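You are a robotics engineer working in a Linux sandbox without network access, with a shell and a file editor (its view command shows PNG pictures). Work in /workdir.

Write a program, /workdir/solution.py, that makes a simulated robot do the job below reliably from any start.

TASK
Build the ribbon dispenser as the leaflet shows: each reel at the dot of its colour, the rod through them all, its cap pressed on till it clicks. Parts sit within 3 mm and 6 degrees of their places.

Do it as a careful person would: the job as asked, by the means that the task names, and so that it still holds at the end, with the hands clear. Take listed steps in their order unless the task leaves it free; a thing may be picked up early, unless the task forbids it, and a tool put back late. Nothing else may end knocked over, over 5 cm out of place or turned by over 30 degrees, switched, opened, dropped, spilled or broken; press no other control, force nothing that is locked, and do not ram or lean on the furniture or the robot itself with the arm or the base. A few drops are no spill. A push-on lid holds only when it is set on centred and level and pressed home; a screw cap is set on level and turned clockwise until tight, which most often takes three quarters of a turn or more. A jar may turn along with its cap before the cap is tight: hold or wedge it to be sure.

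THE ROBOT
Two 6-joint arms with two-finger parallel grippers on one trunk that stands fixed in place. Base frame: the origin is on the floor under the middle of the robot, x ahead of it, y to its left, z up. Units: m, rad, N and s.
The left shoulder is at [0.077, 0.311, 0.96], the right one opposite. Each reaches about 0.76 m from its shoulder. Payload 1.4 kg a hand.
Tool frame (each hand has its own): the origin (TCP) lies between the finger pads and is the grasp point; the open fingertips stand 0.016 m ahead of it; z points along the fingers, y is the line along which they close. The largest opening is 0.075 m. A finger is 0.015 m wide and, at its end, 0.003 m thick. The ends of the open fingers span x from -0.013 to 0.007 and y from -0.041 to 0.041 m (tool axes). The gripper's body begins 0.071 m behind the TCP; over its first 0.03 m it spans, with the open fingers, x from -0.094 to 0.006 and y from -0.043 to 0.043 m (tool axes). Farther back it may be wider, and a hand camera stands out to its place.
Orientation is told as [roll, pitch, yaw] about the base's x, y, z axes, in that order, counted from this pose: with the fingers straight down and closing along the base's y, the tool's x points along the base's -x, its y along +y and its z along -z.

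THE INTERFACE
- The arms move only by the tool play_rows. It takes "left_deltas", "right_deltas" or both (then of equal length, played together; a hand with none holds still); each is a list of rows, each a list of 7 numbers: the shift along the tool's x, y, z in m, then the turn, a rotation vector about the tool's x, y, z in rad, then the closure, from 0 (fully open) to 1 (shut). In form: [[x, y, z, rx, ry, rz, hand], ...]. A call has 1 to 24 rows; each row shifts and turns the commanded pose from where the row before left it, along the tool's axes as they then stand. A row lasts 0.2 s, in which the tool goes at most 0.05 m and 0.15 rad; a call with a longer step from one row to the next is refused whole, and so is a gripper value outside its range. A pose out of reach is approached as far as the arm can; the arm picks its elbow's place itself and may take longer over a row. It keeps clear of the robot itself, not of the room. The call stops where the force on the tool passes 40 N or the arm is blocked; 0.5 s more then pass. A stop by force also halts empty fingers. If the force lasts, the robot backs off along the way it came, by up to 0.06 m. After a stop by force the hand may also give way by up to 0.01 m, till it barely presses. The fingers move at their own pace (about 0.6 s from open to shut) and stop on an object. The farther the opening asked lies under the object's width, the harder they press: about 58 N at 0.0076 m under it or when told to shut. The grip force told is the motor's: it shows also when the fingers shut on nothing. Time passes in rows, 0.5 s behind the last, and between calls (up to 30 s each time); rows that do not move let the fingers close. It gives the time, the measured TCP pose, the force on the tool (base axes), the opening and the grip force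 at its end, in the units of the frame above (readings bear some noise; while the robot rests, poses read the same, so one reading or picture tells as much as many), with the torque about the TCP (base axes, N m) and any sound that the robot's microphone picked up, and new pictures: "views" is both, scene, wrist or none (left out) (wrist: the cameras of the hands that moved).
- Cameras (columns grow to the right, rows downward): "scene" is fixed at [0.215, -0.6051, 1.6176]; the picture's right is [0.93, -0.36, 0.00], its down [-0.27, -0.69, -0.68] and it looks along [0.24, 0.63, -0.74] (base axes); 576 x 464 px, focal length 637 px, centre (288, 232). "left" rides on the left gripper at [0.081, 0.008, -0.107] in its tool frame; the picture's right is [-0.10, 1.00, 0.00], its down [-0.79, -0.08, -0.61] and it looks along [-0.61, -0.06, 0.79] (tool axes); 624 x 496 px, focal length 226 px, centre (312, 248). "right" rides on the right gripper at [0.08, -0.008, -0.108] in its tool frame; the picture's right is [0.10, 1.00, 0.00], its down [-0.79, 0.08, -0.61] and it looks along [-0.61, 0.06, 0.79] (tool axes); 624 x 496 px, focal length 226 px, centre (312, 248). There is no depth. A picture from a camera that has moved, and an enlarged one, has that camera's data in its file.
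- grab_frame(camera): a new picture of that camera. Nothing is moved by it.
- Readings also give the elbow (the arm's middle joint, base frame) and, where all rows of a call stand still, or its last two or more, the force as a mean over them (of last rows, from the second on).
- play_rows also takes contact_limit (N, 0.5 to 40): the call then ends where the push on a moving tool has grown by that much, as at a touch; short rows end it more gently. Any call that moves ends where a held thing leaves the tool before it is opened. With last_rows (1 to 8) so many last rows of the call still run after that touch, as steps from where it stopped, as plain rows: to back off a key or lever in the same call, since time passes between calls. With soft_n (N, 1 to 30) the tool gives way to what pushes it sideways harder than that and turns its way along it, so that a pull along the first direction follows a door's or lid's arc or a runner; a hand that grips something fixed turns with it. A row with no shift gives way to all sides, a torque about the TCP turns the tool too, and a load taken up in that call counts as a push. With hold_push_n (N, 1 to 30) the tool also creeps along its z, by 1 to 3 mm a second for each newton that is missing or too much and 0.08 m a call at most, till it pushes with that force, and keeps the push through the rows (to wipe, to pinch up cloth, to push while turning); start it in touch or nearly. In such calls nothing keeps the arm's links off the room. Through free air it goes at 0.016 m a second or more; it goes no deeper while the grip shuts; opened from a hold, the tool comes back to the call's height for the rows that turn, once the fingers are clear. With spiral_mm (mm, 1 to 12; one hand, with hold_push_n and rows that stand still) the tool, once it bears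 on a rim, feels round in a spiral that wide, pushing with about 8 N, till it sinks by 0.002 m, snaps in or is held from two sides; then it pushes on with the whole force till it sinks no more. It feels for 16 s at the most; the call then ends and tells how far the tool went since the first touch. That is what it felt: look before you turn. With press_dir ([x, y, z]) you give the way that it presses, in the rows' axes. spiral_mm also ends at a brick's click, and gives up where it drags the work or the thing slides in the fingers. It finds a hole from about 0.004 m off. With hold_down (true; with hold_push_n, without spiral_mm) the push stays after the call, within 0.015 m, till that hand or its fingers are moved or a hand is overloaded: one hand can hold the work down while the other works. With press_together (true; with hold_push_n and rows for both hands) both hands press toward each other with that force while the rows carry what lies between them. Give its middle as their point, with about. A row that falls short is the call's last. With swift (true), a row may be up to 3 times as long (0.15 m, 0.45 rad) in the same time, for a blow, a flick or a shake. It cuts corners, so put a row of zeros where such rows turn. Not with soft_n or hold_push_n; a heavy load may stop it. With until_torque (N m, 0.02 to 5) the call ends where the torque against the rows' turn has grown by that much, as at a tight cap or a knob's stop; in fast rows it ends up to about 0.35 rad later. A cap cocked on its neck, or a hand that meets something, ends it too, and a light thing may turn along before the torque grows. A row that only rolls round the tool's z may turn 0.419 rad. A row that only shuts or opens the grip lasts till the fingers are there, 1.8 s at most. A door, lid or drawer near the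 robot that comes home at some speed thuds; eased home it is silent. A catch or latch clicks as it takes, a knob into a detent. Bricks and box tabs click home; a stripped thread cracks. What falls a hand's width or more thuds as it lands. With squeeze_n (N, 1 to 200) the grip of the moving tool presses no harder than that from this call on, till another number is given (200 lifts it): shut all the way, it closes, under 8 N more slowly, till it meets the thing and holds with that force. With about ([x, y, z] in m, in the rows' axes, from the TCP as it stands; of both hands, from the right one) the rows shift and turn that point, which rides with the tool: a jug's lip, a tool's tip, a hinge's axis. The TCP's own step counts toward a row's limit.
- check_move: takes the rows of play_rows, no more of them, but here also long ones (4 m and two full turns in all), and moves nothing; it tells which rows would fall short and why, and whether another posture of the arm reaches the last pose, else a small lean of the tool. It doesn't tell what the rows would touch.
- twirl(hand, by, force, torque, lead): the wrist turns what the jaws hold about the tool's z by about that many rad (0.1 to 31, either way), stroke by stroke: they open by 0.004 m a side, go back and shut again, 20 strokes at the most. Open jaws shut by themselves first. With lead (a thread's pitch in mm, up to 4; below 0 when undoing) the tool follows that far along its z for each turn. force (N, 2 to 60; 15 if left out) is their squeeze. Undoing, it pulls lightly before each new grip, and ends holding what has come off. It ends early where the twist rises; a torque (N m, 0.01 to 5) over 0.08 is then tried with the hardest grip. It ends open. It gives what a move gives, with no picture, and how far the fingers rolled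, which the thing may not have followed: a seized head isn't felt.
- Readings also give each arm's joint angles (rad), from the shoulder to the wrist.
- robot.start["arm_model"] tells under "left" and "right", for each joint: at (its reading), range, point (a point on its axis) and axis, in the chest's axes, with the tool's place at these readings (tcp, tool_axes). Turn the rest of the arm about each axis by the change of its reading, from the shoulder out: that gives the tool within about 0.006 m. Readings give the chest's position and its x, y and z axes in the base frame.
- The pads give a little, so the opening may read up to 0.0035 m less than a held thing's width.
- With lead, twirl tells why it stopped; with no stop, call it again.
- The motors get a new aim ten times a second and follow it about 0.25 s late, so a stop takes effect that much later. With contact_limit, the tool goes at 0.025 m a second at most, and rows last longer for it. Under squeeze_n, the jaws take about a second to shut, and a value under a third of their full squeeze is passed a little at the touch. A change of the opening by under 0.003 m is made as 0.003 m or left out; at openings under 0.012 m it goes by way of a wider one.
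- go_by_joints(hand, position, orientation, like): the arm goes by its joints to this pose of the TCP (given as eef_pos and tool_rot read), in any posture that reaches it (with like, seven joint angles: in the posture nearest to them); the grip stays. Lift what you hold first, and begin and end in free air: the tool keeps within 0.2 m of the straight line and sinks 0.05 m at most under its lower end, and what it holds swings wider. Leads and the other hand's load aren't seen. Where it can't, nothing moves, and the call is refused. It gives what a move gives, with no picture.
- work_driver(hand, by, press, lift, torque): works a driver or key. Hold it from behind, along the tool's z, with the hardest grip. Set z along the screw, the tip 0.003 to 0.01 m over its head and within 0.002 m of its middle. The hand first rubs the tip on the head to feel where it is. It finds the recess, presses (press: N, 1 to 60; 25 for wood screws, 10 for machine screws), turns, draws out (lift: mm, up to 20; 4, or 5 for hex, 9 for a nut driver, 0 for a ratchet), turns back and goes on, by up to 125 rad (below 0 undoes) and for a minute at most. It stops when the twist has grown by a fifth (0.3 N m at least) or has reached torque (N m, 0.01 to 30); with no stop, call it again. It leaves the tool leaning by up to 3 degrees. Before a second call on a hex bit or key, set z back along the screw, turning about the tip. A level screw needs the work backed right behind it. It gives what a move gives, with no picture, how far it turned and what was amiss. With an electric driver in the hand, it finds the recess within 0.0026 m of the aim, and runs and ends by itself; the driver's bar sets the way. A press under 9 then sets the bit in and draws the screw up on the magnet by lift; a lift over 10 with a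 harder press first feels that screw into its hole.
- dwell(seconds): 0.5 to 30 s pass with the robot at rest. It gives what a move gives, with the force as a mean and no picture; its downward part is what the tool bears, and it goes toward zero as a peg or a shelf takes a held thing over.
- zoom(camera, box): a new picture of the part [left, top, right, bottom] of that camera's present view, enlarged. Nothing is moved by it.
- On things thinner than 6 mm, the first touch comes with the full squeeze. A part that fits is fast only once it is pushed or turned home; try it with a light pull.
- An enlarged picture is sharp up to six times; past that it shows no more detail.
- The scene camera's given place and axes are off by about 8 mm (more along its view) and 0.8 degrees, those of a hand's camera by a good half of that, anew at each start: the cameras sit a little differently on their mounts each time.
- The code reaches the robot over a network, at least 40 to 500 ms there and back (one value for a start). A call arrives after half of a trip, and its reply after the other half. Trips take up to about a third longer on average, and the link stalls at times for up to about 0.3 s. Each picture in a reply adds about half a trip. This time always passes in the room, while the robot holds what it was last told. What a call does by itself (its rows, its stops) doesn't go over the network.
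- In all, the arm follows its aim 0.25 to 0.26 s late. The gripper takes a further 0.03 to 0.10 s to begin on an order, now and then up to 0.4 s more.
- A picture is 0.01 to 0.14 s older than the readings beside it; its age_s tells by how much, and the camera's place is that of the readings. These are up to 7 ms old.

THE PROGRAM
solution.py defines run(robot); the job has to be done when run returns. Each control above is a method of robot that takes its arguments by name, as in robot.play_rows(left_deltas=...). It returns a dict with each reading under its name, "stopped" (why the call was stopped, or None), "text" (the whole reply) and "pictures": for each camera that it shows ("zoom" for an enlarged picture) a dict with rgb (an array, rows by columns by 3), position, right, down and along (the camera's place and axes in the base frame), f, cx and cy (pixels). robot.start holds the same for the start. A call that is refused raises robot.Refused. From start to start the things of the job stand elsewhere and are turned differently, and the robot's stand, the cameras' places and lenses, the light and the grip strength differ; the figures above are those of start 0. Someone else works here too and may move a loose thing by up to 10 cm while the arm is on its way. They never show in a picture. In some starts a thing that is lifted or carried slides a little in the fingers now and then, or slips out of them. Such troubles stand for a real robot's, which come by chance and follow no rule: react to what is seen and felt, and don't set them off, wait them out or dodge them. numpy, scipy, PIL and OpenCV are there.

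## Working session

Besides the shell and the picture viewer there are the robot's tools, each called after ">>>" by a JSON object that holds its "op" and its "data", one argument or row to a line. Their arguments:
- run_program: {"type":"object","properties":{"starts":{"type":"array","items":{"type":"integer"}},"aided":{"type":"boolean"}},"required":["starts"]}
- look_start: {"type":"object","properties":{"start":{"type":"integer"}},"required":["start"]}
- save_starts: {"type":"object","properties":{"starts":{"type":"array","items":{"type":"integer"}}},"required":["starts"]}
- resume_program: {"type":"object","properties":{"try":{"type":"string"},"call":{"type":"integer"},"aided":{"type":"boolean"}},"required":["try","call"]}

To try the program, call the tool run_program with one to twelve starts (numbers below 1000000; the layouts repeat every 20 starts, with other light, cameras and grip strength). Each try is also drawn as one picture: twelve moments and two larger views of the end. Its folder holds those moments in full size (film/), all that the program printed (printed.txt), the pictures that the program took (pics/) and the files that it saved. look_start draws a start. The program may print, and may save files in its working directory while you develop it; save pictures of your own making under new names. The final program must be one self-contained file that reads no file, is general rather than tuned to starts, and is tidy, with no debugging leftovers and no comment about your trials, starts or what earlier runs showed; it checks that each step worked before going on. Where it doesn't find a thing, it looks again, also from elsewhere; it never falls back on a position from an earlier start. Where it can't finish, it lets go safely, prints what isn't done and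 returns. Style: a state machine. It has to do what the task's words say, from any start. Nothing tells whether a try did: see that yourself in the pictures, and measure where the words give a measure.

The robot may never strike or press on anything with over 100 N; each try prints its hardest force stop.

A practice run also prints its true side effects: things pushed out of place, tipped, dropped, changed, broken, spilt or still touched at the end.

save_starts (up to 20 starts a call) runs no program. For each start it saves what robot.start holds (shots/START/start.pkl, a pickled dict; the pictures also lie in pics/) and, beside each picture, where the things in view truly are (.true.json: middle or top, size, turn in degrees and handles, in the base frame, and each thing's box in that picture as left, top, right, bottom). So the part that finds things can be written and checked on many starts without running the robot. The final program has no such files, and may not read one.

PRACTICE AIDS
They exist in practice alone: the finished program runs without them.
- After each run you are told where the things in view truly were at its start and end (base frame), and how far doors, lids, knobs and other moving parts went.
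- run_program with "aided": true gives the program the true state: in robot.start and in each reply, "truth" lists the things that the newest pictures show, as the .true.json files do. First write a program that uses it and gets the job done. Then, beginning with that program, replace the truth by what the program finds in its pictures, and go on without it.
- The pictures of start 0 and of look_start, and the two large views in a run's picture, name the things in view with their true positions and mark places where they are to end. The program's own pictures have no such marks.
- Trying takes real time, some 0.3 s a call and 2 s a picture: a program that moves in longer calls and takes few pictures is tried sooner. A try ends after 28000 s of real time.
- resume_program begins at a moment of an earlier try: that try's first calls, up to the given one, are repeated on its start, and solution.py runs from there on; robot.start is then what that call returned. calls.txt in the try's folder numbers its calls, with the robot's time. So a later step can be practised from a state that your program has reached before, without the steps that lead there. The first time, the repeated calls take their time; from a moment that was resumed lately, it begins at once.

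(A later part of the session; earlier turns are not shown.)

```bash
cd /workdir; cat src/d_vision.py
```

```text
# ---------------------------------------------------------------- pictures

# Hue in degrees, saturation and brightness, each as (low, high), with the table taken as white.
COLOURS = {
    "brown": ((12, 29), (0.30, 1.0), (0.0, 0.68)),
    "tan": ((28, 42), (0.30, 0.85), (0.33, 1.3)),
    "brass": ((32, 52), (0.35, 1.0), (0.15, 1.3)),
    "red": ((-15, 11), (0.35, 1.0), (0.2, 1.5)),
    "orange": ((18, 33), (0.42, 1.0), (0.5, 1.5)),
    "yellow": ((42, 64), (0.35, 1.0), (0.3, 1.5)),
    "green": ((75, 135), (0.25, 1.0), (0.15, 1.5)),
    "blue": ((200, 240), (0.25, 1.0), (0.15, 1.5)),
    "purple": ((255, 310), (0.20, 1.0), (0.15, 1.5)),
    "black": ((-60, 360), (0.0, 0.45), (0.0, 0.33)),
}
HAND_FOCAL = 226.0
DIRECTIONS = 12
OUTLINE_BLUR = 0.4  # px
SURE = 0.6  # the score from which a sighting is believed


def white_point(rgb):
    pixels = rgb.reshape(-1, 3)[::7].astype(np.float32) + 1
    light = pixels.mean(1)
    return np.median(pixels[light >= np.percentile(light, 60)], 0)


def picture_frame(picture):
    return pose(picture["position"], orthonormal(np.c_[picture["right"], picture["down"], picture["along"]]))


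class View:
    """A picture with the best known pose of its camera. Blinds ride with the camera."""

    def __init__(self, picture, frame, white=None, blinds=()):
        self.rgb = picture["rgb"]
        self.frame, self.blinds = frame, list(blinds)
        self.focal = picture["f"]
        self.centre = np.array([picture["cx"], picture["cy"]]) - 0.5
        self.size = np.array(self.rgb.shape[1::-1])
        self.scale = max(1.0, self.focal / HAND_FOCAL) ** 0.6
        self.white = white_point(self.rgb) if white is None else white
        self.image = cv2.GaussianBlur(self.rgb.astype(np.float32), (0, 0), 0.7) / self.white
        self.colour_maps = {}

    def register(self, seen, known):
        """Moves the camera so that a thing that it saw at one pose lies at the known one."""
        correction = known @ inverse(seen)
        self.frame = correction @ self.frame

    def project(self, points):
        local = place(inverse(self.frame), points)
        return self.centre + self.focal * local[..., :2] / np.maximum(local[..., 2:], 1e-3)

    def rays(self, pixels):
        local = np.c_[(pixels - self.centre) / self.focal, np.ones(len(pixels))]
        return local @ self.frame[:3, :3].T

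    def inside(self, pixels, margin=4):
        return ((pixels > margin) & (pixels < self.size - 1 - margin)).all(-1)

    def sees(self, points, bodies=()):
        blinds = [(shape, self.frame @ frame) for shape, frame in self.blinds]
        result = self.inside(self.project(points))
        result[result] = ~hidden(points[result], self.frame[:3, 3], [*bodies, *blinds])
        return result

    def read(self, layer, pixels, *index):
        """The values of a map at the nearest pixels."""
        spots = np.clip(np.rint(pixels), 0, self.size - 1).astype(int)
        return layer[(*index, spots[..., 1], spots[..., 0])]

    def colour(self, name):
        """How well each pixel has this colour, from 0 to 1."""
        if name not in self.colour_maps:
            hsv = cv2.cvtColor(cv2.GaussianBlur(self.image, (0, 0), 0.6) + 0.01, cv2.COLOR_RGB2HSV)
            hsv[..., 0] = (hsv[..., 0] + 30) % 360 - 30
            result = 1.0
            for k, ((low, high), soft) in enumerate(zip(COLOURS[name], (5.0, 0.12, 0.12))):
                outside = np.maximum(low - hsv[..., k], hsv[..., k] - high)
                result = result * np.clip(1 - outside / soft, 0, 1)
            self.colour_maps[name] = result
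        return self.colour_maps[name]

    def edges(self):
        """For each direction, how clear an edge crosses it near each pixel, from 0 to 1."""
        image = np.sqrt(cv2.GaussianBlur(self.image, (0, 0), 0.6 * self.scale))
        across, down = (cv2.Sobel(image, -1, *order) * self.scale / 8 for order in ((1, 0), (0, 1)))
        layers = []
        for angle in np.arange(DIRECTIONS) * np.pi / DIRECTIONS:
            normal = np.linalg.norm(across * np.cos(angle) + down * np.sin(angle), axis=2)
            along = np.linalg.norm(down * np.cos(angle) - across * np.sin(angle), axis=2)
            strength = np.maximum(normal - along, 0).astype(np.float32)
            layers.append(cv2.GaussianBlur(strength / (strength + 0.03), (0, 0), 0.7 * self.scale))
        return np.array(layers)

    def edge_strength(self, pixels, normals):
        turn = np.arctan2(normals[..., 1], normals[..., 0]) / np.pi * DIRECTIONS
        return self.read(self.edges, pixels, np.rint(turn).astype(int) % DIRECTIONS)

    def nearest_edges(self, pixels, normals, radius):
        """How far along each normal the picture has an edge, and how strong it is."""
        steps = np.arange(-radius - 1.5, radius + 1.51, 0.5)
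        profile = 0
        for aside in (-self.scale, 0, self.scale):
            spots = (pixels + aside * normals[:, ::-1] * (1, -1))[:, None] + normals[:, None] * steps[:, None]
            profile = profile + cv2.remap(self.image, spots.astype(np.float32), None, cv2.INTER_CUBIC,
                                          borderMode=cv2.BORDER_REPLICATE) / 3
        slope = np.linalg.norm(profile[:, 2:] - profile[:, :-2], axis=2)
        before, middle, after, steps = slope[:, :-2], slope[:, 1:-1], slope[:, 2:], steps[2:-2]
        merit = np.minimum(middle, 0.2) * np.exp(-(steps / radius) ** 2)
        merit *= (middle >= before) & (middle > after)
        best = np.arange(len(pixels)), merit.argmax(1)
        bend = np.minimum(before[best] - 2 * middle[best] + after[best], -1e-6)
        offsets = steps[best[1]] + np.clip(0.25 * (before[best] - after[best]) / bend, -0.5, 0.5)
        return offsets, middle[best] * (merit[best] > 0)


# ---------------------------------------------------------------- fitting shapes to pictures

def facing(shape, frame, points, view):
    """Which edge points face the camera, and which of these lie on the outline."""
    towards = unit(view.frame[:3, 3] - points) @ frame[:3, :3]
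    front = (shape.sides * towards[..., None, :]).sum(-1)
    outline = (front[..., 0] > 0) != (front[..., 1] > 0)
    return np.where(shape.kinds == ROUND, outline, front.max(-1) > 0.02), outline


def edge_normals(shape, frame, points, view):
    """The pixels of the edge points, and the edges' outward normals in the picture."""
    pixels = view.project(points)
    along = unit(view.project(points + shape.tangents @ frame[:3, :3].T * 1e-4) - pixels)
    normals = along[..., ::-1] * (1, -1)
    outward = view.project(points + shape.sides.sum(1) @ frame[:3, :3].T * 1e-4) - pixels
    return pixels, normals * np.where((normals * outward).sum(-1, keepdims=True) < 0, -1, 1)


def visible_edges(shape, frame, view, others, fine=True):
    """Points, pixels, normals and outline flags of the edges that the view should show."""
    points = place(frame, shape.points)
    shown, outline = facing(shape, frame, points, view)
    shown &= fine | (shape.kinds != FINE)
    shown[shown] = view.sees(points[shown], [(shape, frame), *others])
    pixels, normals = edge_normals(shape, frame, points, view)
    return points[shown], pixels[shown], normals[shown], (outline & (shape.kinds != FINE))[shown]


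def pixel_rates(view, frame, points, normals):
    """How the pixels move along their normals when the frame is nudged."""
    local = place(inverse(view.frame), points)
    slope = np.c_[normals, -(normals * local[:, :2]).sum(1) / local[:, 2]] * view.focal / local[:, 2:]
    slope = slope @ view.frame[:3, :3].T
    return np.c_[slope, np.cross(points - frame[:3, 3], slope)]


def stiffness(frame, spread):
    """The weight of a guess with this spread of shifts and turns along its own axes."""
    axes = np.kron(np.eye(2), frame[:3, :3])
    return axes @ np.diag(np.asarray(spread, float) ** -2) @ axes.T


Sighting = collections.namedtuple("Sighting", "frame score count weight")


def refine(shape, frame, guess, spread, views, others, radii):
    """Pulls the shape's edges onto those of the pictures, within ever smaller radii.

    Blur makes an outline look a little wider or narrower; that is fitted as a seventh unknown."""
    prior = block_diag(stiffness(guess, spread), OUTLINE_BLUR ** -2)
    for radius in radii:
        rows = []
        for view in views:
            points, pixels, normals, outline = visible_edges(shape, frame, view, others, radius < 2.6)
            if len(points):
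                offsets, strengths = view.nearest_edges(pixels, normals, radius * view.scale)
                weights = np.clip(strengths / 0.1, 0, 1) * (strengths > 0.02) * min(0.5, 60 / len(points))
                rates = pixel_rates(view, frame, points, normals)
                rows.append(np.c_[rates / view.scale, outline, offsets / view.scale, weights])
        if not rows:
            return Sighting(frame, 0.0, 0, prior[:6, :6])
        rows = np.vstack(rows)
        rates, offsets, weights = rows[:, :7], rows[:, 7], rows[:, 8]
        step, drift = np.zeros(7), np.r_[difference(frame, guess), 0]
        for _ in range(5):
            trust = weights / (1 + ((offsets - rates @ step) / (0.3 * radius)) ** 2) / (0.3 * radius) ** 2
            weight = rates.T @ (rates * trust[:, None]) + prior
            step = np.linalg.solve(weight, rates.T @ (trust * offsets) - prior @ drift)
        frame = nudged(frame, step[:6])
    hits = (np.abs(offsets - rates @ step) < 0.8) & (weights > 0)
    return Sighting(frame, hits.mean() * colour_share(shape, frame, views, others), len(hits),
                    np.linalg.inv(np.linalg.inv(weight)[:6, :6]))


def colour_share(shape, frame, views, others):
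    """How well the shape shows its colours, where three quarters count as all and a few points tell little."""
    result = 1.0
    for spots in ([(shape.colour, shape.inside)] if len(shape.inside) else [], shape.marks):
        values = [1.0] * 3
        for view, (colour, points) in itertools.product(views, spots):
            points = place(frame, points)
            values += list(view.read(view.colour(colour), view.project(points[view.sees(points, others)])))
        result *= min(1.0, np.mean(values) / 0.75)
    return result


def likely_shifts(shape, frame, view, others, reach, count=3):
    """The poses, within reach (m) across the view, at which the outline matches best."""
    points, pixels, normals, outline = visible_edges(shape, frame, view, others, False)
    if len(points) < 8:
        return []
    every = slice(None, None, max(1, len(points) // 150))
    points, pixels, normals, outline = points[every], pixels[every], normals[every], outline[every]
    span = reach * view.focal / np.median(place(inverse(view.frame), points)[:, 2])
    stride = max(view.scale, span / 30)
    steps = np.arange(-np.ceil(span / stride), np.ceil(span / stride) + 1) * stride
    shifts = np.stack(np.meshgrid(steps, steps), -1)
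    spots = pixels + shifts[:, :, None]
    merit = view.edge_strength(spots, normals).mean(-1)
    if outline.any():
        colour, step = view.colour(shape.colour), normals[outline] * 2 * view.scale
        merit += 0.4 * view.read(colour, spots[:, :, outline] - step).mean(-1)
        merit -= 0.15 * view.read(colour, spots[:, :, outline] + 1.5 * step).mean(-1)
    merit = merit.astype(np.float32)
    peaks = np.argwhere(merit >= cv2.dilate(merit, np.ones((5, 5), np.uint8)))
    peaks = sorted(map(tuple, peaks), key=lambda peak: -merit[peak])[:count]
    return [(points, shifts[peak]) for peak in peaks if merit[peak] > 0.75 * merit.max()]


def locate(shape, guess, spread, views, others=(), reach=0.0):
    """Finds the shape near the guess. The first view is searched as far as reach (m)."""
    starts = [guess]
    for points, shift in likely_shifts(shape, guess, views[0], others, reach) if reach else []:
        rates = np.vstack([pixel_rates(views[0], guess, points, np.tile(axis, (len(points), 1)))
                           for axis in np.eye(2)]) / np.sqrt(len(points))
        wanted = np.repeat(shift, len(points)) / np.sqrt(len(points))
        starts.append(nudged(guess, np.linalg.solve(rates.T @ rates + stiffness(guess, spread) * 4,
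                                                    rates.T @ wanted)))
    tries = [refine(shape, start, guess, spread, views[:1], others, (5, 4, 3, 2.5, 2)) for start in starts]
    best = max(tries, key=lambda sighting: sighting.score * min(1.0, sighting.count / 30))
    return refine(shape, best.frame, guess, spread, views, others, (3, 2, 1.5, 1.5, 1.2))



def table_matches(shape, rests, view, others):
    """Poses on the table at which the shape matches the view, best first.

    Each of the rests is a way for the shape to lie at x = y = 0."""
    colour = view.colour(shape.colour)
    step = max(0.003, np.ptp(shape.inside, axis=0).min() / 4)
    grid = np.mgrid[0.15:0.85:step, -0.55:0.55:step, 0:1].reshape(3, -1).T
    middle = place(rests[0], shape.inside.mean(0))
    grid = grid[view.read(colour, view.project(grid + middle)) > 0.5]
    grid = grid[view.sees(grid + middle, others)]
    tiles = grid[:, 0] // 0.05 * 100 + grid[:, 1] // 0.05
    matches = []
    for tile, rest in itertools.product(np.unique(tiles), rests):
        shifts = grid[tiles == tile]
        pixels = view.project(shifts[:, None] + place(rest, shape.inside))
        cover = (view.read(colour, pixels) * view.inside(pixels)).mean(1)
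        shifts, cover = shifts[cover > 0.5], cover[cover > 0.5]
        if len(shifts):
            frame = shifted(rest, shifts[0])
            points = place(frame, shape.points)
            chosen = np.flatnonzero(facing(shape, frame, points, view)[1] & (shape.kinds != FINE))
            chosen = chosen[::max(1, len(chosen) // 50)]
            normals = edge_normals(shape, frame, points, view)[1][chosen]
            pixels = view.project(points[chosen] + (shifts - shifts[0])[:, None])
            merit = cover + view.edge_strength(pixels, normals).mean(1)
            merit -= view.read(colour, pixels + 3 * view.scale * normals).mean(1)
            matches.append((merit.max(), shifted(rest, shifts[merit.argmax()])))
    return [frame for _, frame in sorted(matches, key=lambda match: -match[0])]


def search(shape, rests, spread, view, others, tries=8):
    """Sightings of things of this shape on the table, the likeliest first."""
    found, tried = [], []
    for guess in table_matches(shape, rests, view, others):
        if len(tried) == tries:
            break
        if view.sees(place(guess, shape.inside), [(shape, frame) for frame in found]).mean() < 0.5 or any(
                np.abs(difference(guess, old) / (0.01, 0.01, 0.01, 0.3, 0.3, 0.3)).max() < 1 for old in tried):
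            continue
        tried.append(guess)
        sighting = locate(shape, guess, spread, [view], others, reach=0.006)
        if sighting.score > SURE and sighting.count > 15:
            found.append(sighting.frame)
            yield sighting


def corroborate(shape, rests, spread, first, views, others):
    """What all the views that show the place make of a sighting. Its count is that of the views that agree."""
    guess = levelled(first.frame, rests)
    sightings = [locate(shape, guess, spread, [view], others, 0.01) for view in views
                 if view.sees(place(guess, shape.inside), others).mean() > 0.7]
    sure = [sighting for sighting in sightings if sighting.score > SURE]
    if not sure:
        return Sighting(guess, 0.0, 0, None)
    frame = nudged(guess, np.median([difference(sighting.frame, guess) for sighting in sure], 0))
    scores = [sighting.score * (np.linalg.norm(difference(sighting.frame, frame) / spread) < 2)
              for sighting in sightings]
    return Sighting(levelled(frame, rests), np.mean(scores), np.sum(np.array(scores) > SURE), None)


def best_apart(shape, candidates, others, least):
    """The best of the corroborated sightings, as bodies that overlap neither each other nor the others."""
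    chosen = []
    for found in sorted(candidates, key=lambda found: -found.score * min(found.count, 3)):
        if found.score > least and found.count > 1 and gap(place(found.frame, shape.inside), others + chosen) > 0.008:
            chosen.append((shape, found.frame))
    return chosen


def levelled(frame, rests):
    """The frame as it would be if it rested exactly on the table."""
    return upright(*frame[:2, 3], rests[0][2, 3], heading(frame))
```

```bash
cd /workdir; cat src/e_hand.py
```

```text
# ---------------------------------------------------------------- the hands

FULL_OPENING = 0.075
CLEAR_HEIGHT = TABLE + 0.125
MOVING_JOINTS = [0, 1, 3, 4, 5, 6]
ELBOW_UP = np.array([0.0, 0.5, 1.5, 0.9, 1.57, 0.0])
DOWN = np.diag([-1.0, 1.0, -1.0])
# How far each joint's command must lead before the joint follows, and the spread of its play.
FRICTION_LEAD = np.array([0.003, 0.015, 0.007, 0.006, 0.005, 0.005])
JOINT_STIFFNESS = np.array([80, 80, 80, 10, 10, 10])  # N m / rad
JOINT_PLAY = np.array([0.002, 0.003, 0.003, 0.004, 0.003, 0.003])
STRAIGHTEST, STEADY_ELBOW = 0.72, 1.0  # a nearly straight arm wobbles after each move
SHELF_FRONT, SHELF_TOP, COLUMN_RADIUS = 0.16, 0.852, 0.05  # the robot's own body


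class Setback(Exception):
    """A step did not work out as planned. Lost is a thing that has to be looked for anew."""

    def __init__(self, message, lost=None):
        super().__init__(message)
        self.lost = lost


def tool_axes(yaw=0.0, pitch=0.0, roll=0.0):
    """Fingers down, tipped away from the hand's camera by pitch, and turned by yaw."""
    return rotation(Z * yaw) @ rotation(-Y * pitch) @ rotation(X * roll) @ DOWN


class Chain:
    """The kinematics of an arm."""

    def __init__(self, model, chest):
        self.zero, self.limits = (np.array(model[key])[MOVING_JOINTS] for key in ("at", "range"))
        self.points = place(chest, model["point"])[MOVING_JOINTS]
        self.axes = unit(np.array(model["axis"]) @ chest[:3, :3].T)[MOVING_JOINTS]
        self.tool = chest @ pose(model["tcp"], orthonormal(np.transpose(model["tool_axes"])))

    def forward(self, joints):
        """The tool's pose, and how each joint nudges it."""
        frame, points, axes = np.eye(4), [], []
        for point, axis, angle in zip(self.points, self.axes, joints - self.zero):
            points.append(place(frame, point))
            axes.append(frame[:3, :3] @ axis)
            turn = rotation(axis * angle)
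            frame = frame @ pose(point - turn @ point, turn)
        frame = frame @ self.tool
        return frame, np.c_[np.cross(axes, frame[:3, 3] - points), axes].T

    def solve(self, target, joints):
        for _ in range(25):
            frame, rates = self.forward(joints)
            error = difference(target, frame)
            if np.abs(error).max() < 1e-6:
                return joints
            step = np.linalg.solve(rates.T @ rates + 1e-6 * np.eye(6), rates.T @ error)
            joints = joints + step * min(1.0, 0.5 / np.abs(step).max())
        return None


class Hand:
    """An arm with its gripper and camera. Poses are true ones, as far as calibration tells."""

    def __init__(self, robot, side):
        start = robot.start
        self.robot, self.side = robot, side
        self.outward = 1 if side == "left" else -1
        self.chain = Chain(start["arm_model"][side],
                           pose(start["chest position"], np.transpose(start["chest axes"])))
        self.base = self.chain.points[0]
        self.forget_calibration()
        self.friction = FRICTION_LEAD
        self.note(start)
        self.command = self.chain.forward(self.joints)[0]
        self.closure = 1 - min(1.0, self.opening / FULL_OPENING)
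        picture = start["pictures"][side]
        self.white = white_point(picture["rgb"])
        self.told_mount = inverse(self.command) @ picture_frame(picture)

    def note(self, reply):
        self.reply = reply
        axes = Rotation.from_euler("xyz", reply[self.side + "_tool_rot"]).as_matrix() @ DOWN
        self.joints = np.array(reply[self.side + "_joint angles"])[MOVING_JOINTS]
        self.note_pose(pose(reply[self.side + "_eef_pos"], axes))
        self.opening = reply[self.side + "_grip_width"]
        self.force = np.array(reply[self.side + "_wrist_force"])

    def note_pose(self, reading):
        joints = self.chain.solve(reading, self.joints)
        if joints is not None:
            self.joints = joints

    # -- calibration

    def forget_calibration(self):
        self.lessons = 0
        self.errors = np.zeros(18)  # of the six joint readings, the arm's stand and the camera's mount
        self.doubt = np.diag([0.05, 0.02, 0.025, 0.06, 0.04, 0.05, 0.025, 0.025, 0.006, 0.01, 0.012, 0.0,
                              0.005, 0.005, 0.005, 0.007, 0.007, 0.007]) ** 2

    @property
    def stand(self):
        """Takes poses from where the arm is told to stand to where it does."""
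        return nudged(pose(self.base), self.errors[6:12]) @ pose(-self.base)

    def tool_at(self, joints):
        frame, rates = self.chain.forward(joints + self.errors[:6])
        return self.stand @ frame, rates

    @property
    def tool(self):
        return self.tool_at(self.joints)[0]

    @property
    def mount(self):
        return nudged(self.told_mount, self.errors[12:])

    def joints_for(self, target):
        """The joint readings that put the tool there, or None where it is out of reach."""
        way = target[:3, 3] - self.base
        bearing = np.arctan2(way[1], way[0])
        guess = ELBOW_UP + self.outward * np.array([-bearing, 0, 0, 0, 0, wrapped(heading(target) - bearing)])
        joints = self.chain.solve(inverse(self.stand) @ target, guess)
        return None if joints is None else joints - self.errors[:6]

    def leeway(self, target):
        """How far (rad) the joints stay from their limits with the tool there, or from a clash with the body."""
        joints = self.joints_for(target)
        if joints is None:
            return -1.0
        low, high = self.chain.limits.T
        x, y, z = place(self.chain.forward(joints)[0], gripper_points(0.045)).T
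        body = np.minimum(np.maximum(x - SHELF_FRONT, z - SHELF_TOP),
                          np.hypot(x - self.base[0], y - self.base[1]) - COLUMN_RADIUS)
        return min((joints - low - (0, 0, STRAIGHTEST, 0, 0, 0)).min(), (high - joints - (0, 0, 0, 0.1, 0, 0)).min(),
                   10 * body.min())

    def rates_at(self, point):
        """How each of the errors nudges a frame that rides with the camera at this point."""
        tool, arm = self.tool_at(self.joints)
        stand, mount = np.eye(6), np.kron(np.eye(2), tool[:3, :3])
        for rates, origin in ((arm, tool), (stand, pose(self.base)), (mount, tool @ self.mount)):
            rates[:3] += np.cross(rates[3:].T, point - origin[:3, 3]).T
        return np.c_[arm, stand, mount]

    def learn(self, sighting, truth, own=False):
        """Corrects the calibration by a sighting of a thing whose pose is known, unless they disagree.

        Of the hand's own fingers, only the camera's mount can be learnt."""
        rates, error = self.rates_at(sighting.frame[:3, 3]), difference(truth, sighting.frame)
        rates[:, :12] *= not own
        noise = rates[:, :6] * JOINT_PLAY ** 2 @ rates[:, :6].T + 4 * np.linalg.inv(sighting.weight)
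        weight = np.linalg.inv(rates @ self.doubt @ rates.T + noise)
        if sighting.score < SURE or error @ weight @ error > 40:
            return False
        gain = self.doubt @ rates.T @ weight
        self.errors = self.errors + gain @ error
        self.doubt = self.doubt - gain @ rates @ self.doubt
        self.lessons += 1
        return True

    def learn_mount(self):
        """Measures where the camera sits, from how it sees the fingers."""
        view = self.look(place(self.tool, lattice((-0.04, 0.01, 2), (-0.06, 0.06, 2), (-0.04, 0.02, 2))))
        view.blinds = ()
        sighting = locate(finger_outline(self.opening), self.tool, [0.006] * 3 + [0.03] * 3, [view], reach=0.012)
        note("fingers", round(sighting.score, 2), mm(difference(sighting.frame, self.tool)))
        return sighting.score > 0.8 and self.learn(sighting, self.tool, own=True)

    # -- seeing

    def look(self, points=None):
        """A view of this hand's camera, enlarged round the points if any are given."""
        if points is None:
            picture = self.robot.grab_frame(camera=self.side)["pictures"][self.side]
            self.white = white_point(picture["rgb"])
        else:
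            picture = self.robot.zoom(camera=self.side, box=self.box_round(points))["pictures"]["zoom"]
        self.note_pose(picture_frame(picture) @ inverse(self.told_mount))
        return View(picture, self.tool @ self.mount, self.white,
                    [(gripper_shape(self.opening), inverse(self.mount))])

    def box_round(self, points):
        whole = self.robot.start["pictures"][self.side]
        size = np.array(whole["rgb"].shape[1::-1])
        local = place(inverse(self.tool @ self.mount), points)
        pixels = np.clip(size / 2 + whole["f"] * local[:, :2] / np.maximum(local[:, 2:], 0.01), 0, size)
        half = size / 2 * np.clip(((np.ptp(pixels, axis=0) + 16) / size).max(), 0.2, 1.0)
        middle = np.clip((pixels.min(0) + pixels.max(0)) / 2, half, size - half)
        return [float(value) for value in (*(middle - half), *(middle + half))]

    # -- moving

    def rows(self, commands):
        """The rows that lead the command through these poses."""
        result = []
        for command in commands:
            step, self.command = inverse(self.command) @ command, command
            result.append([*map(float, (*step[:3, 3], *rotation_vector(step[:3, :3]), self.closure))])
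        return result

    def follow(self, reply):
        """Takes in the reply to a move, and tells whether the move was cut short."""
        self.note(reply)
        stopped = bool(reply["stopped"]) or "out of reach" in reply["text"]
        if stopped:
            self.command = self.chain.forward(self.joints)[0]
        return stopped

    def play(self, commands, **options):
        """Sends the tool through these commanded poses, one a row, and tells whether it was stopped."""
        for first in range(0, len(commands), 24):
            rows = self.rows(commands[first:first + 24])
            if self.follow(self.robot.play_rows(**{self.side + "_deltas": rows}, **options)):
                return True
        return False

    def rest(self):
        self.note(self.robot.dwell(seconds=0.8))

    def steer(self, goal, pace=0.03, free=True, **options):
        """Takes the joints to these readings, with commands that lead by the joints' friction.

        After a move in free air, what it missed by corrects the leads and the believed command."""
        way = np.tanh((goal - self.joints) / 0.003)
        far = np.abs(goal - self.joints) > 0.015
        lead = self.friction * way
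        start, end = (self.chain.forward(joints + lead)[0] for joints in (self.joints, goal))
        stopped = self.play([*line(self.command, start, 0.04), *line(start, end, pace)], **options)
        if self.joints[2] < STEADY_ELBOW:
            self.rest()
        if free and not stopped:
            miss = np.clip(self.joints - goal, -0.02, 0.02)
            self.friction = np.clip(self.friction - 0.2 * miss * way * far, 0.0, 0.03)
            self.command = self.chain.forward(goal + lead + np.where(far, 0.3, 0.6) * miss)[0]
        return stopped

    def move(self, target, pace=0.03, **options):
        goal = self.joints_for(target)
        if goal is None:
            raise Setback(f"the {self.side} hand cannot reach its goal")
        return self.steer(goal, pace, **options)

    def settle(self, target, tolerance=0.001, point=(0, 0, 0), tries=6):
        """Brings this point of the tool frame within the tolerance (one, or one per axis) of its place."""
        for _ in range(tries):
            error = difference(target @ pose(point), self.tool @ pose(point))
            if np.linalg.norm(error[:3] / tolerance) < 1 and np.linalg.norm(error[3:]) < 0.015:
                return True
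            self.move(between(self.tool, target, 0.7), 0.01)
        return False

    def relax(self):
        """Takes the command back to where the arm is, so that it no longer pushes."""
        self.steer(self.joints, free=False)

    def lifted(self, frame, height):
        """The frame raised to this height at least, and drawn in toward the arm's base if need be."""
        raised = shifted(frame, Z * max(0.0, height - frame[2, 3]))
        inward = unit((self.base - frame[:3, 3]) * (1, 1, 0))
        for way in np.arange(0, 0.2, 0.01):
            if self.leeway(shifted(raised, inward * way)) > 0:
                return shifted(raised, inward * way)
        return raised

    def travel(self, target, height=CLEAR_HEIGHT):
        """Goes up, across above everything on the table, and down to the target."""
        legs = [(self.lifted(self.tool, height), 0.02)] if self.tool[2, 3] < height - 0.012 else []
        if target[2, 3] < height - 0.012:
            legs += [(self.lifted(target, height), 0.03), (target, 0.02)]
        else:
            legs += [(target, 0.03)]
        for goal, pace in legs:
            if self.move(goal, pace) and np.linalg.norm(difference(goal, self.tool)[:3]) > 0.03:
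                raise Setback(f"the {self.side} hand was stopped on its way")

    def park(self):
        home = pose((self.base[0] + 0.24, self.base[1] + 0.06 * self.outward, TABLE + 0.2), tool_axes())
        if np.linalg.norm(difference(home, self.tool)) > 0.06:
            self.travel(home)

    def give_way(self, target):
        """Parks, unless there is room for the other hand at its target."""
        if self.outward * (self.tool[1, 3] - target[1, 3]) < 0.25:
            self.park()

    def vantage(self, point, distance, yaw=0.0, pitch=0.0, roll=0.0, slant=0.2):
        """A pose, tipped more if need be, from which the camera sees the point at this slant to the fingers."""
        ahead = self.mount[:3, 3] + distance * unit(np.array([-slant, 0.0, 1.0]))
        for tipped in np.arange(pitch, 1.0, 0.05):
            axes = tool_axes(yaw, tipped, roll)
            if self.leeway(pose(point - axes @ ahead, axes)) > 0.03:
                return pose(point - axes @ ahead, axes)
        return None

    def set_opening(self, opening, **options):
        self.closure = float(np.clip(1 - opening / FULL_OPENING, 0, 1))
        self.play([self.command], **options)

    def grip(self, width, squeeze=200):
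        """Shuts the fingers and tells whether they hold something of this width."""
        self.set_opening(0.0, squeeze_n=squeeze)
        return self.holds(width)

    def holds(self, width):
        return width - 0.0042 < self.opening < width + 0.002


def line(start, end, pace):
    """Poses from start (left out) to end, at most pace (m) apart."""
    step = difference(end, start)
    count = int(np.ceil(max(np.linalg.norm(step[:3]) / pace, np.linalg.norm(step[3:]) / (3 * pace), 1e-6)))
    return [nudged(start, step * k / count) for k in range(1, count + 1)]
```

```bash
cd /workdir; cat src/f_bench.py src/g_cradle.py src/h_carry.py
```

```text
# ---------------------------------------------------------------- the bench

STANDING = (0.008, 0.008, 0.0012, 0.008, 0.008, 0.15)  # the spread of a thing's pose on the table
SEATED = (0.002, 0.003, 0.002, 0.04, 0.03, 0.03)  # that of a fitted part's in the cradle
ON_TABLE = (0.005, 0.005, 0.004, 0.01, 0.012, 0.03)  # and that of the cradle's in a close view
# Where the cameras are aimed, round after round: how far beyond the cradle, and how far to the left.
SURVEY_ROUNDS = (
    ((-0.18, 0.14), (-0.18, 0.3), (-0.07, 0.27), (-0.07, 0.15),
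     (-0.18, -0.1), (-0.18, -0.26), (-0.07, -0.24), (-0.07, -0.11)),
    ((-0.25, -0.2), (-0.13, -0.33), (-0.25, 0.24), (-0.13, 0.38)),
    ((0.03, 0.36), (0.06, 0.1), (-0.22, 0.02), (0.06, -0.07), (0.03, -0.32)),
)


class Thing:
    """A loose part. Its frame is None while it is not known where it is."""

    def __init__(self, name, shape, height, turn=np.pi, step=np.pi / 12):
        self.name, self.shape = name, shape
        self.rests = [upright(0, 0, TABLE + height, yaw) for yaw in np.arange(0, turn - 1e-6, step)]
        self.frame = None
        self.seat = None  # its pose in the cradle, once it is there


class Bench:
    """What is known of the things on the table, and the ways to find out more."""

    def __init__(self, robot):
        self.left, self.right = self.hands = Hand(robot, "left"), Hand(robot, "right")
        board = plate_shape("brown", BOARD_HEIGHT, BOARD_THICKNESS, 0.0052)
        divider = plate_shape("tan", DIVIDER_HEIGHT, DIVIDER_THICKNESS, 0.0067)
        self.cradle = Thing("cradle", cradle_shape(), CRADLE_FOOT, 2 * np.pi, np.pi / 18)
        self.boards = [Thing("end board", board, HOLE_HEIGHT) for _ in range(2)]
        self.dividers = [Thing("divider", divider, HOLE_HEIGHT) for _ in range(5)]
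        self.reels = [Thing(colour + " reel", reel_shape(colour), REEL_RADIUS) for colour in REEL_COLOURS]
        self.rod = Thing("rod", rod_shape(), ROD_REST_HEIGHT, 2 * np.pi, np.pi / 45)
        self.cap = Thing("cap", cap_shape(), CAP_RADIUS)
        self.parts = [self.rod, *self.reels, *self.boards, *self.dividers, self.cap]
        self.loads = []

    def other(self, hand):
        return self.right if hand is self.left else self.left

    def bodies(self, *without):
        """The shapes and poses of the things whose places are known."""
        return [(thing.shape, thing.frame if thing.seat is None else self.cradle.frame @ thing.seat)
                for thing in (self.cradle, *self.parts) if thing.frame is not None and thing not in without]

    def discover_cradle(self, hand):
        """Searches the table for the cradle, from one place after another."""
        for x, y in ((0.48, 0.03), (0.38, 0.0), (0.6, 0.0), (0.48, 0.15), (0.48, -0.12)):
            vantage = hand.vantage(np.array([x, y, TABLE]), 0.38, -0.3 * hand.outward)
            if vantage is not None:
                hand.travel(vantage)
                spread = [0.02] * 3 + [0.06, 0.06, 0.2]
                for sighting in search(self.cradle.shape, self.cradle.rests, spread, hand.look(), []):
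                    return sighting
        raise Setback("the cradle is not to be seen")

    def overview(self, hand):
        """A whole view, from which the hand also learns if the cradle shows where it is believed to be."""
        view, cradle = hand.look(), self.cradle
        sighting = locate(cradle.shape, cradle.frame, [0.01] * 3 + [0.04] * 3, [view], self.bodies(cradle), 0.02)
        learnt = sighting.count > 150 and hand.learn(sighting, cradle.frame)
        note(hand.side, round(sighting.score, 2), mm(difference(sighting.frame, cradle.frame)), learnt)
        view.frame = hand.tool @ hand.mount
        return view

    def calibrate(self, hand):
        """Learns the errors of the arm's readings from views of the cradle."""
        cradle, sighting = self.cradle, self.discover_cradle(hand)
        if cradle.frame is None:
            cradle.frame = levelled(sighting.frame, cradle.rests)
        hand.learn(sighting, cradle.frame)
        views = ((0.30, -0.3, 0.0, 0.0), (0.24, 0.4, 0.1, 0.0), (0.26, -1.2, 0.3, 0.0), (0.23, 0.0, 0.6, 0.0),
                 (0.30, -0.3, 0.1, -0.5), (0.22, -0.8, 0.0, 0.3), (0.21, 0.0, 0.1, 0.0))
        mounted = False
        for distance, yaw, pitch, roll in views:
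            vantage = hand.vantage(cradle.frame[:3, 3] + 0.02 * Z, distance, yaw * hand.outward, pitch,
                                   roll * hand.outward)
            if vantage is not None:
                hand.travel(vantage)
                mounted = mounted or hand.learn_mount()
                self.overview(hand)
        note(hand.lessons, mm(hand.errors), mm(np.sqrt(np.diag(hand.doubt))))
        if not mounted or hand.lessons < 6:
            raise Setback(f"the views of the {hand.side} hand do not agree")

    def inspect(self, hand, thing, spread=STANDING, reach=0.012):
        """Takes a close look at the thing where it was last seen, and tells whether it is there."""
        box = place(thing.frame, list(itertools.product(*np.transpose(thing.shape.bounds) + (-reach, reach))))
        view, others = hand.look(box), self.bodies(thing)
        sighting = locate(thing.shape, levelled(thing.frame, thing.rests), spread, [view], others, reach)
        note("inspect", thing.name, round(sighting.score, 2), sighting.count, mm(difference(sighting.frame, thing.frame)))
        if sighting.score < 0.7: keep("inspect")
        show(thing.name.replace(" ", "_"), view, [(thing.shape, sighting.frame)], others)
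        if sighting.score > SURE and sighting.count > 30:
            thing.frame = sighting.frame
        return thing.frame is sighting.frame

    def confirm(self, hand, thing, reach=0.012):
        """Makes sure that a loose thing is where it was last seen."""
        if not self.inspect(hand, thing, reach=reach):
            raise Setback(f"the {thing.name} is not where it was", thing)

    def offset(self, thing, view):
        """How far a fitted part lies from its seat, in the cradle's axes, or None if it isn't seen there."""
        seat = self.cradle.frame @ thing.seat
        sighting = locate(thing.shape, seat, SEATED, [view], self.bodies(thing), 0.004)
        note("   offset", thing.name, round(sighting.score, 2), sighting.count, mm(difference(inverse(self.cradle.frame) @ sighting.frame, thing.seat)))
        if sighting.score > SURE and sighting.count > 15:
            return difference(inverse(self.cradle.frame) @ sighting.frame, thing.seat)
        keep("offset")
        return None

    def glance(self, hand, thing, point=(0, 0, 0)):
        """A fitted part's offset by a look at this point of it, or None unless it is seen in its seat."""
        round_it = place(self.cradle.frame @ thing.seat @ pose(point), lattice(*[(-0.03, 0.03, 2)] * 3))
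        view, self.cradle.frame = self.close_view(hand, round_it)
        offset = self.offset(thing, view)
        if offset is None or np.linalg.norm(offset[:3] / (0.005, 0.005, 0.006)) > 1:
            show("unseated", view, [(thing.shape, self.cradle.frame @ thing.seat)], self.bodies(thing))
            return None
        return offset

    def examine(self, hand, thing, point=(0, 0, 0)):
        """Makes sure that a part sits in its seat, by looks from elsewhere if need be, and gives its offset."""
        for yaw in (None, 0.0, -0.7):
            if yaw is not None:
                self.face(hand, place(self.cradle.frame @ thing.seat, point), yaw)
            offset = self.glance(hand, thing, point)
            if offset is not None:
                return offset
        raise Setback(f"the {thing.name} does not sit right", thing)

    def face(self, hand, point, yaw=0.0, distance=0.22, pitch=0.2, slant=0.3):
        """Takes the hand to where its camera sees the point. Yaw is counted toward the hand's own side."""
        vantage = hand.vantage(point, distance, yaw * hand.outward, pitch, slant=slant)
        if vantage is None:
            raise Setback(f"the {hand.side} hand cannot get a view")
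        self.other(hand).give_way(vantage)
        hand.travel(vantage)

    def watch(self, hand, point):
        """Posts the hand where its camera sees the point from beyond the cradle's end."""
        vantage = hand.vantage(point, 0.42, -1.2 * hand.outward, 0.35, slant=0.5)
        if vantage is None:
            raise Setback(f"the {hand.side} hand cannot get a view")
        if hand.opening < 0.07:
            hand.set_opening(FULL_OPENING)
        hand.travel(vantage)

    def close_view(self, hand, points, loose=(), reach=0.012):
        """An enlarged view of the points and the cradle near them, and the cradle's sighting in it."""
        cradle = self.cradle
        along = place(inverse(cradle.frame), points)[:, 1].mean()
        along = np.clip(along, 0.09 - CRADLE_HALF_LENGTH, CRADLE_HALF_LENGTH - 0.09)
        near = place(cradle.frame, lattice((-0.045, 0.045, 2), (along - 0.07, along + 0.07, 2), (0, 0.03, 2)))
        other = self.other(hand)
        for span in (reach, 0.03):
            view = hand.look(np.r_[near, points])
            view.blinds += [(gripper_shape(other.opening, 0.005), inverse(view.frame) @ other.tool)]
            sighting = locate(cradle.shape, cradle.frame, ON_TABLE, [view], [*self.bodies(cradle), *loose], span)
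            note("close view", hand.side, round(sighting.score, 2), sighting.count, mm(difference(sighting.frame, cradle.frame)))
            if sighting.score > SURE:
                return view, sighting.frame
            keep("close")
            show("bad", view, [(cradle.shape, sighting.frame)], [*self.bodies(cradle), *loose])
            hand.rest()
        raise Setback("the cradle is not where it was", cradle)

    def pick_out(self, views):
        """Gives the missing parts the places on which most views agree."""
        missing = [thing for thing in self.parts if thing.frame is None]
        for shape in dict.fromkeys(thing.shape for thing in missing):
            if shape is self.cap.shape and self.rod.frame is None:
                continue  # the rod's head looks like the cap
            alike = [thing for thing in missing if thing.shape is shape]
            rests, others, candidates = alike[0].rests, self.bodies(), []
            for view in views:
                agreed = best_apart(shape, candidates, others, 0.75)
                if len(agreed) < len(alike):
                    candidates += [corroborate(shape, rests, STANDING, sighting, views, others + agreed) for sighting
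                                   in search(shape, rests, STANDING, view, others + agreed, 4 + 2 * len(alike))]
            for thing, (_, frame) in zip(alike, best_apart(shape, candidates, others, SURE)):
                thing.frame = frame
                note("found", thing.name, [(round(c.score, 2), int(c.count)) for c in candidates if c.frame is frame], mm(thing.frame[:3, 3]), round(np.degrees(heading(thing.frame))))
        show("survey", views[-1], self.bodies())

    def survey(self, near=None):
        """Looks over the table, first round the given point, until the places of all the parts are known."""
        rounds = [[(self.cradle.frame[0, 3] + ahead, y) for ahead, y in spots] for spots in SURVEY_ROUNDS]
        if near is not None:
            rounds.insert(0, [near[:2] + step for step in ((-0.08, -0.05), (-0.08, 0.05), (0.0, 0.0))])
        views = []
        for spots in rounds:
            for x, y in spots:
                hand, other = self.hands if y > 0 else self.hands[::-1]
                vantage = hand.vantage(np.array([max(x, 0.24), y, TABLE]), 0.28)
                if vantage is not None:
                    other.give_way(vantage)
                    hand.travel(vantage)
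                    views.append(self.overview(hand))
            self.pick_out(views)
            missing = [thing.name for thing in self.parts if thing.frame is None]
            if not missing:
                return
        raise Setback("not to be seen: " + ", ".join(missing))


# ---------------------------------------------------------------- turning the cradle

END_WALL, END_WALL_THICKNESS = 0.1156, 0.0117
WALL_OPENING = 0.026
CELL, TURNS = 0.01, 48


class CradleRoute:
    """A way to drag the cradle by its end walls until its dots face the robot, within reach of both arms.

    A node is the cradle's x and y in cells and its heading in parts of a full turn."""

    def __init__(self, bench):
        self.others = bench.bodies(bench.cradle)
        self.outline = np.array(lattice((-CRADLE_HALF_WIDTH, CRADLE_HALF_WIDTH, 9),
                                        (-CRADLE_HALF_LENGTH, CRADLE_HALF_LENGTH, 25), (0.018, 0.018, 1)))
        stocked = [frame[0, 3] for _, frame in self.others]
        self.near = min(stocked) - 0.03
        self.far = max(max(stocked) + 0.1, place(bench.cradle.frame, self.outline)[:, 0].max())
        self.grips = []
        for hand, end, yaw, pitch in itertools.product(bench.hands, (-1, 1), (0, np.pi), (0.0, 0.3, 0.6)):
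            fingertips = pose((0, end * END_WALL, 0.0175), tool_axes(yaw, pitch))
            self.grips.append((hand, fingertips @ pose((0, 0, -0.016))))
        frame = bench.cradle.frame
        self.start = (*map(round, frame[:2, 3] / CELL), round(heading(frame) / (2 * np.pi) * TURNS) % TURNS)
        self.goal = min(itertools.product(range(36, 66), range(-12, 13), (0,)),
                        key=lambda node: np.hypot(node[0] - 36, 0.5 * node[1]) + 1000 * max(0, 0.03 - self.room(node)))

    @staticmethod
    def frame(node):
        return upright(node[0] * CELL, node[1] * CELL, TABLE + CRADLE_FOOT, node[2] * 2 * np.pi / TURNS)

    @functools.cache
    def room(self, node):
        """How far the cradle stays from the other things and from the unknown parts of the table."""
        points = place(self.frame(node), self.outline)
        return min(gap(points, self.others), points[:, 0].min() - self.near, self.far + 0.018 - points[:, 0].max())

    def can_hold(self, node, index):
        hand, grip = self.grips[index]
        tool = self.frame(node) @ grip
        return (hand.leeway(shifted(tool, 0.02 * Z)) > 0.02
                and gap(place(tool, gripper_points(WALL_OPENING)), self.others) > 0.007)

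    def first_stroke(self):
        """The hand, its grip and the cradle's poses for the first stroke of the cheapest route."""
        def estimate(node):
            turn = min(node[2], TURNS - node[2])
            return 2 * (1.5 * turn + abs(node[0] - self.goal[0]) + abs(node[1] - self.goal[1]))

        free = -1
        queue, seen = [(0.0, 0.0, ((self.start, free),))], set()
        while queue and len(seen) < 40000:
            _, cost, path = heapq.heappop(queue)
            node, grip = path[-1]
            if path[-1] in seen:
                continue
            seen.add(path[-1])
            if grip != free and not self.can_hold(node, grip):
                continue
            if node == self.goal:
                stroke = list(itertools.takewhile(lambda state: state[1] != free, path[1:]))
                note("route", len(seen), [(a, b) for a, b in path if b == free], node, len(path))
                return (*self.grips[stroke[0][1]], [self.frame(node) for node, _ in stroke])
            if grip == free:
                moves = [(node, index, 1.0) for index in range(len(self.grips))]
            else:
                moves = [(node, free, 15.0)]
                for step, price in zip(np.r_[np.eye(3), -np.eye(3)].astype(int), (1, 1, 1.5) * 2):
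                    after = (node[0] + step[0], node[1] + step[1], (node[2] + step[2]) % TURNS)
                    if self.room(after) > min(0.006, self.room(node)):
                        moves.append((after, grip, price + 1000 * max(0, 0.018 - self.room(after))))
            for after, held, price in moves:
                heapq.heappush(queue, (cost + price + estimate(after), cost + price, (*path, (after, held))))
        raise Setback("there is no room to turn the cradle")


def drag_cradle(bench, hand, grip, frames):
    """Takes the cradle by an end wall and drags it through the frames."""
    cradle = bench.cradle
    hand.set_opening(WALL_OPENING)
    bench.other(hand).park()
    hand.travel(hand.lifted(cradle.frame @ grip, TABLE + 0.07))
    bench.confirm(hand, cradle)
    hand.move(shifted(cradle.frame @ grip, 0.017 * Z), 0.01)
    hand.settle(shifted(cradle.frame @ grip, 0.017 * Z), 0.002)
    hand.move(cradle.frame @ grip, 0.006)
    hand.settle(cradle.frame @ grip, 0.002, tries=2)
    held = inverse(hand.tool) @ cradle.frame
    if hand.grip(END_WALL_THICKNESS):
        for frame in frames[1:] + frames[-1:]:
            hand.move(shifted(frame @ inverse(held), 0.003 * Z), 0.008)
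            note("drag", mm(difference(hand.tool @ held, frame)), hand.opening, hand.force)
            if not hand.holds(END_WALL_THICKNESS):
                break
        cradle.frame = levelled(hand.tool @ held, cradle.rests)
        hand.relax()
    hand.set_opening(WALL_OPENING)
    hand.move(shifted(hand.tool, 0.02 * Z), 0.008)
    hand.travel(hand.vantage(cradle.frame[:3, 3], 0.24))
    bench.confirm(hand, cradle, reach=0.025)


# ---------------------------------------------------------------- taking and carrying

IN_HAND = (0.004, 0.0003, 0.004, 0.005, 0.08, 0.005)  # the spread of a flat thing's pose between the fingers
HALF_TURN = upright(0, 0, 0, np.pi)
PITCHES = sorted(np.arange(-0.2, 0.9, 0.05), key=lambda pitch: abs(pitch - 0.11))


def fingertips_at(point, *angles):
    """The tool's pose with its fingertips at the point."""
    return pose(point, tool_axes(*angles)) @ pose((0, 0, -0.016))


def has_room(hand, tool, rise, opening, bodies):
    """Whether the arm reaches this pose and the way up from it, and the gripper touches nothing there."""
    points = place(tool, gripper_points(opening))
    return (min(hand.leeway(tool), hand.leeway(shifted(tool, rise * Z))) > 0.03
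            and points[:, 2].min() > TABLE + 0.002 and gap(points, bodies) > 0.003)


def rolled(angle):
    """A turn about a part's axis that tips the hand on it away from the robot."""
    return pose(axes=rotation(-Y * angle))


def plan_face_grip(bench, thing, seat, height, opening, rolls=(0.0,)):
    """A hand, its pose in the thing's frame and the thing's roll, to carry it to its seat by its faces."""
    others = bench.bodies(thing, bench.cradle, *(part for part in bench.parts if part.seat is not None))
    goal = bench.cradle.frame @ seat
    hands = sorted(bench.hands, key=lambda hand: -hand.outward * thing.frame[1, 3])
    for pitch, hand, turn in itertools.product(PITCHES, hands, (np.eye(4), HALF_TURN)):
        grip = fingertips_at(Z * height, 0.0, pitch)
        if has_room(hand, thing.frame @ turn @ grip, 0.035, opening, others):
            for roll in map(rolled, rolls):
                if has_room(hand, goal @ roll @ grip, 0.06, 0.01, others):
                    thing.frame = thing.frame @ turn
                    return hand, grip, roll
    raise Setback(f"no hand can take the {thing.name} to its place")


class Load:
    """A thing in a hand. Held is its pose in the tool frame."""

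    def __init__(self, bench, hand, thing, width):
        self.bench, self.hand, self.thing, self.width = bench, hand, thing, width
        self.held = self.origin = None

    @property
    def frame(self):
        return self.hand.tool @ self.held

    def tool_for(self, frame):
        return frame @ inverse(self.held)

    def approach(self, grip, opening):
        """Brings the open fingers just above the thing, and tells how far they are from the grip."""
        hand, thing = self.hand, self.thing
        rise = Z * (place(thing.frame, thing.shape.bounds)[:, 2].max() + 0.028 - (thing.frame @ grip)[2, 3])
        self.bench.other(hand).give_way(thing.frame @ grip)
        hand.set_opening(opening)
        hand.travel(shifted(thing.frame @ grip, rise))
        return rise

    def grasp(self, grip, rise, squeeze=200):
        """Lowers the fingers round the thing and grips it."""
        hand, thing = self.hand, self.thing
        hand.move(shifted(thing.frame @ grip, rise), 0.01)
        hand.settle(shifted(thing.frame @ grip, rise), 0.002, tries=3)
        opening = hand.opening
        for tries_left in (2, 1, 0):
            hand.move(thing.frame @ grip, 0.008)
            hand.settle(thing.frame @ grip, (0.002, 0.002, 0.0015), tries=3)
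            before = hand.tool
            if hand.grip(self.width, squeeze):
                break
            on_holder = hand.opening > self.width
            note("bad grip", hand.opening)
            hand.set_opening(opening)
            if not (on_holder and tries_left):
                raise Setback(f"the {thing.name} is not between the fingers", thing)
            thing.frame = shifted(thing.frame, 0.002 * Z)
        offset = difference(inverse(before) @ thing.frame, inverse(grip))
        note("taken", mm(offset), mm(difference(hand.tool, before)), hand.opening)
        self.held = shifted(inverse(grip), offset[:3] * (1, 0, 1))
        self.origin = thing.frame
        self.bench.loads.append(self)

    def take(self, grip, opening, squeeze=200):
        """Looks at a loose thing from just above it, grips it and lifts it off its holder."""
        rise = self.approach(grip, opening)
        self.bench.confirm(self.hand, self.thing)
        self.grasp(grip, rise, squeeze)
        self.thing.frame = None
        self.hand.move(shifted(self.hand.tool, 0.015 * Z), 0.005)
        self.check()

    def carry(self, frame):
        """Takes the load to this pose, above everything on the table."""
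        hanging = self.hand.tool[2, 3] - self.corners[:, 2].min()
        self.hand.travel(self.tool_for(frame), max(CLEAR_HEIGHT, TABLE + 0.1 + hanging))
        self.check()

    def check(self):
        if not self.hand.holds(self.width):
            self.bench.loads.remove(self)
            self.thing.frame = self.frame
            raise Setback(f"the {self.thing.name} has slipped out of the fingers", self.thing)

    @property
    def corners(self):
        return place(self.frame, np.vstack(self.thing.shape.corners))

    def sight_cradle(self):
        """Measures where the cradle is as this hand's camera sees it."""
        view, self.bench.cradle.frame = self.bench.close_view(self.hand, self.corners, [(self.thing.shape, self.frame)])
        return view

    def side_view(self):
        """A view of the load from the other hand, brought in line with the cradle."""
        bench = self.bench
        view, cradle = bench.close_view(bench.other(self.hand), self.corners, [(self.thing.shape, self.frame)])
        view.register(cradle, bench.cradle.frame)
        return view

    def measure(self, views, spread):
        """Finds how the load sits in the fingers, and tells whether it was clearly seen."""
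        bench, shape = self.bench, self.thing.shape
        sighting = locate(shape, self.frame, spread, views, bench.bodies(), 0.01)
        note("measure", round(sighting.score, 2), sighting.count, mm(difference(sighting.frame, self.frame)))
        if sighting.score < 0.7: keep("measure")
        for view in views: show("load", view, [(bench.cradle.shape, bench.cradle.frame), (shape, sighting.frame)], bench.bodies(bench.cradle))
        if sighting.score > SURE:
            self.held = inverse(self.hand.tool) @ sighting.frame
        return sighting.score > SURE

    def release(self, spare, seat=None):
        """Lets go of the load, at its seat if one is given, and draws the fingers out."""
        hand, thing = self.hand, self.thing
        thing.frame, thing.seat = self.frame, seat
        hand.set_opening(min(FULL_OPENING, self.width + spare))
        self.bench.loads.remove(self)
        hand.move(shifted(hand.tool, 0.035 * Z), 0.01)
```

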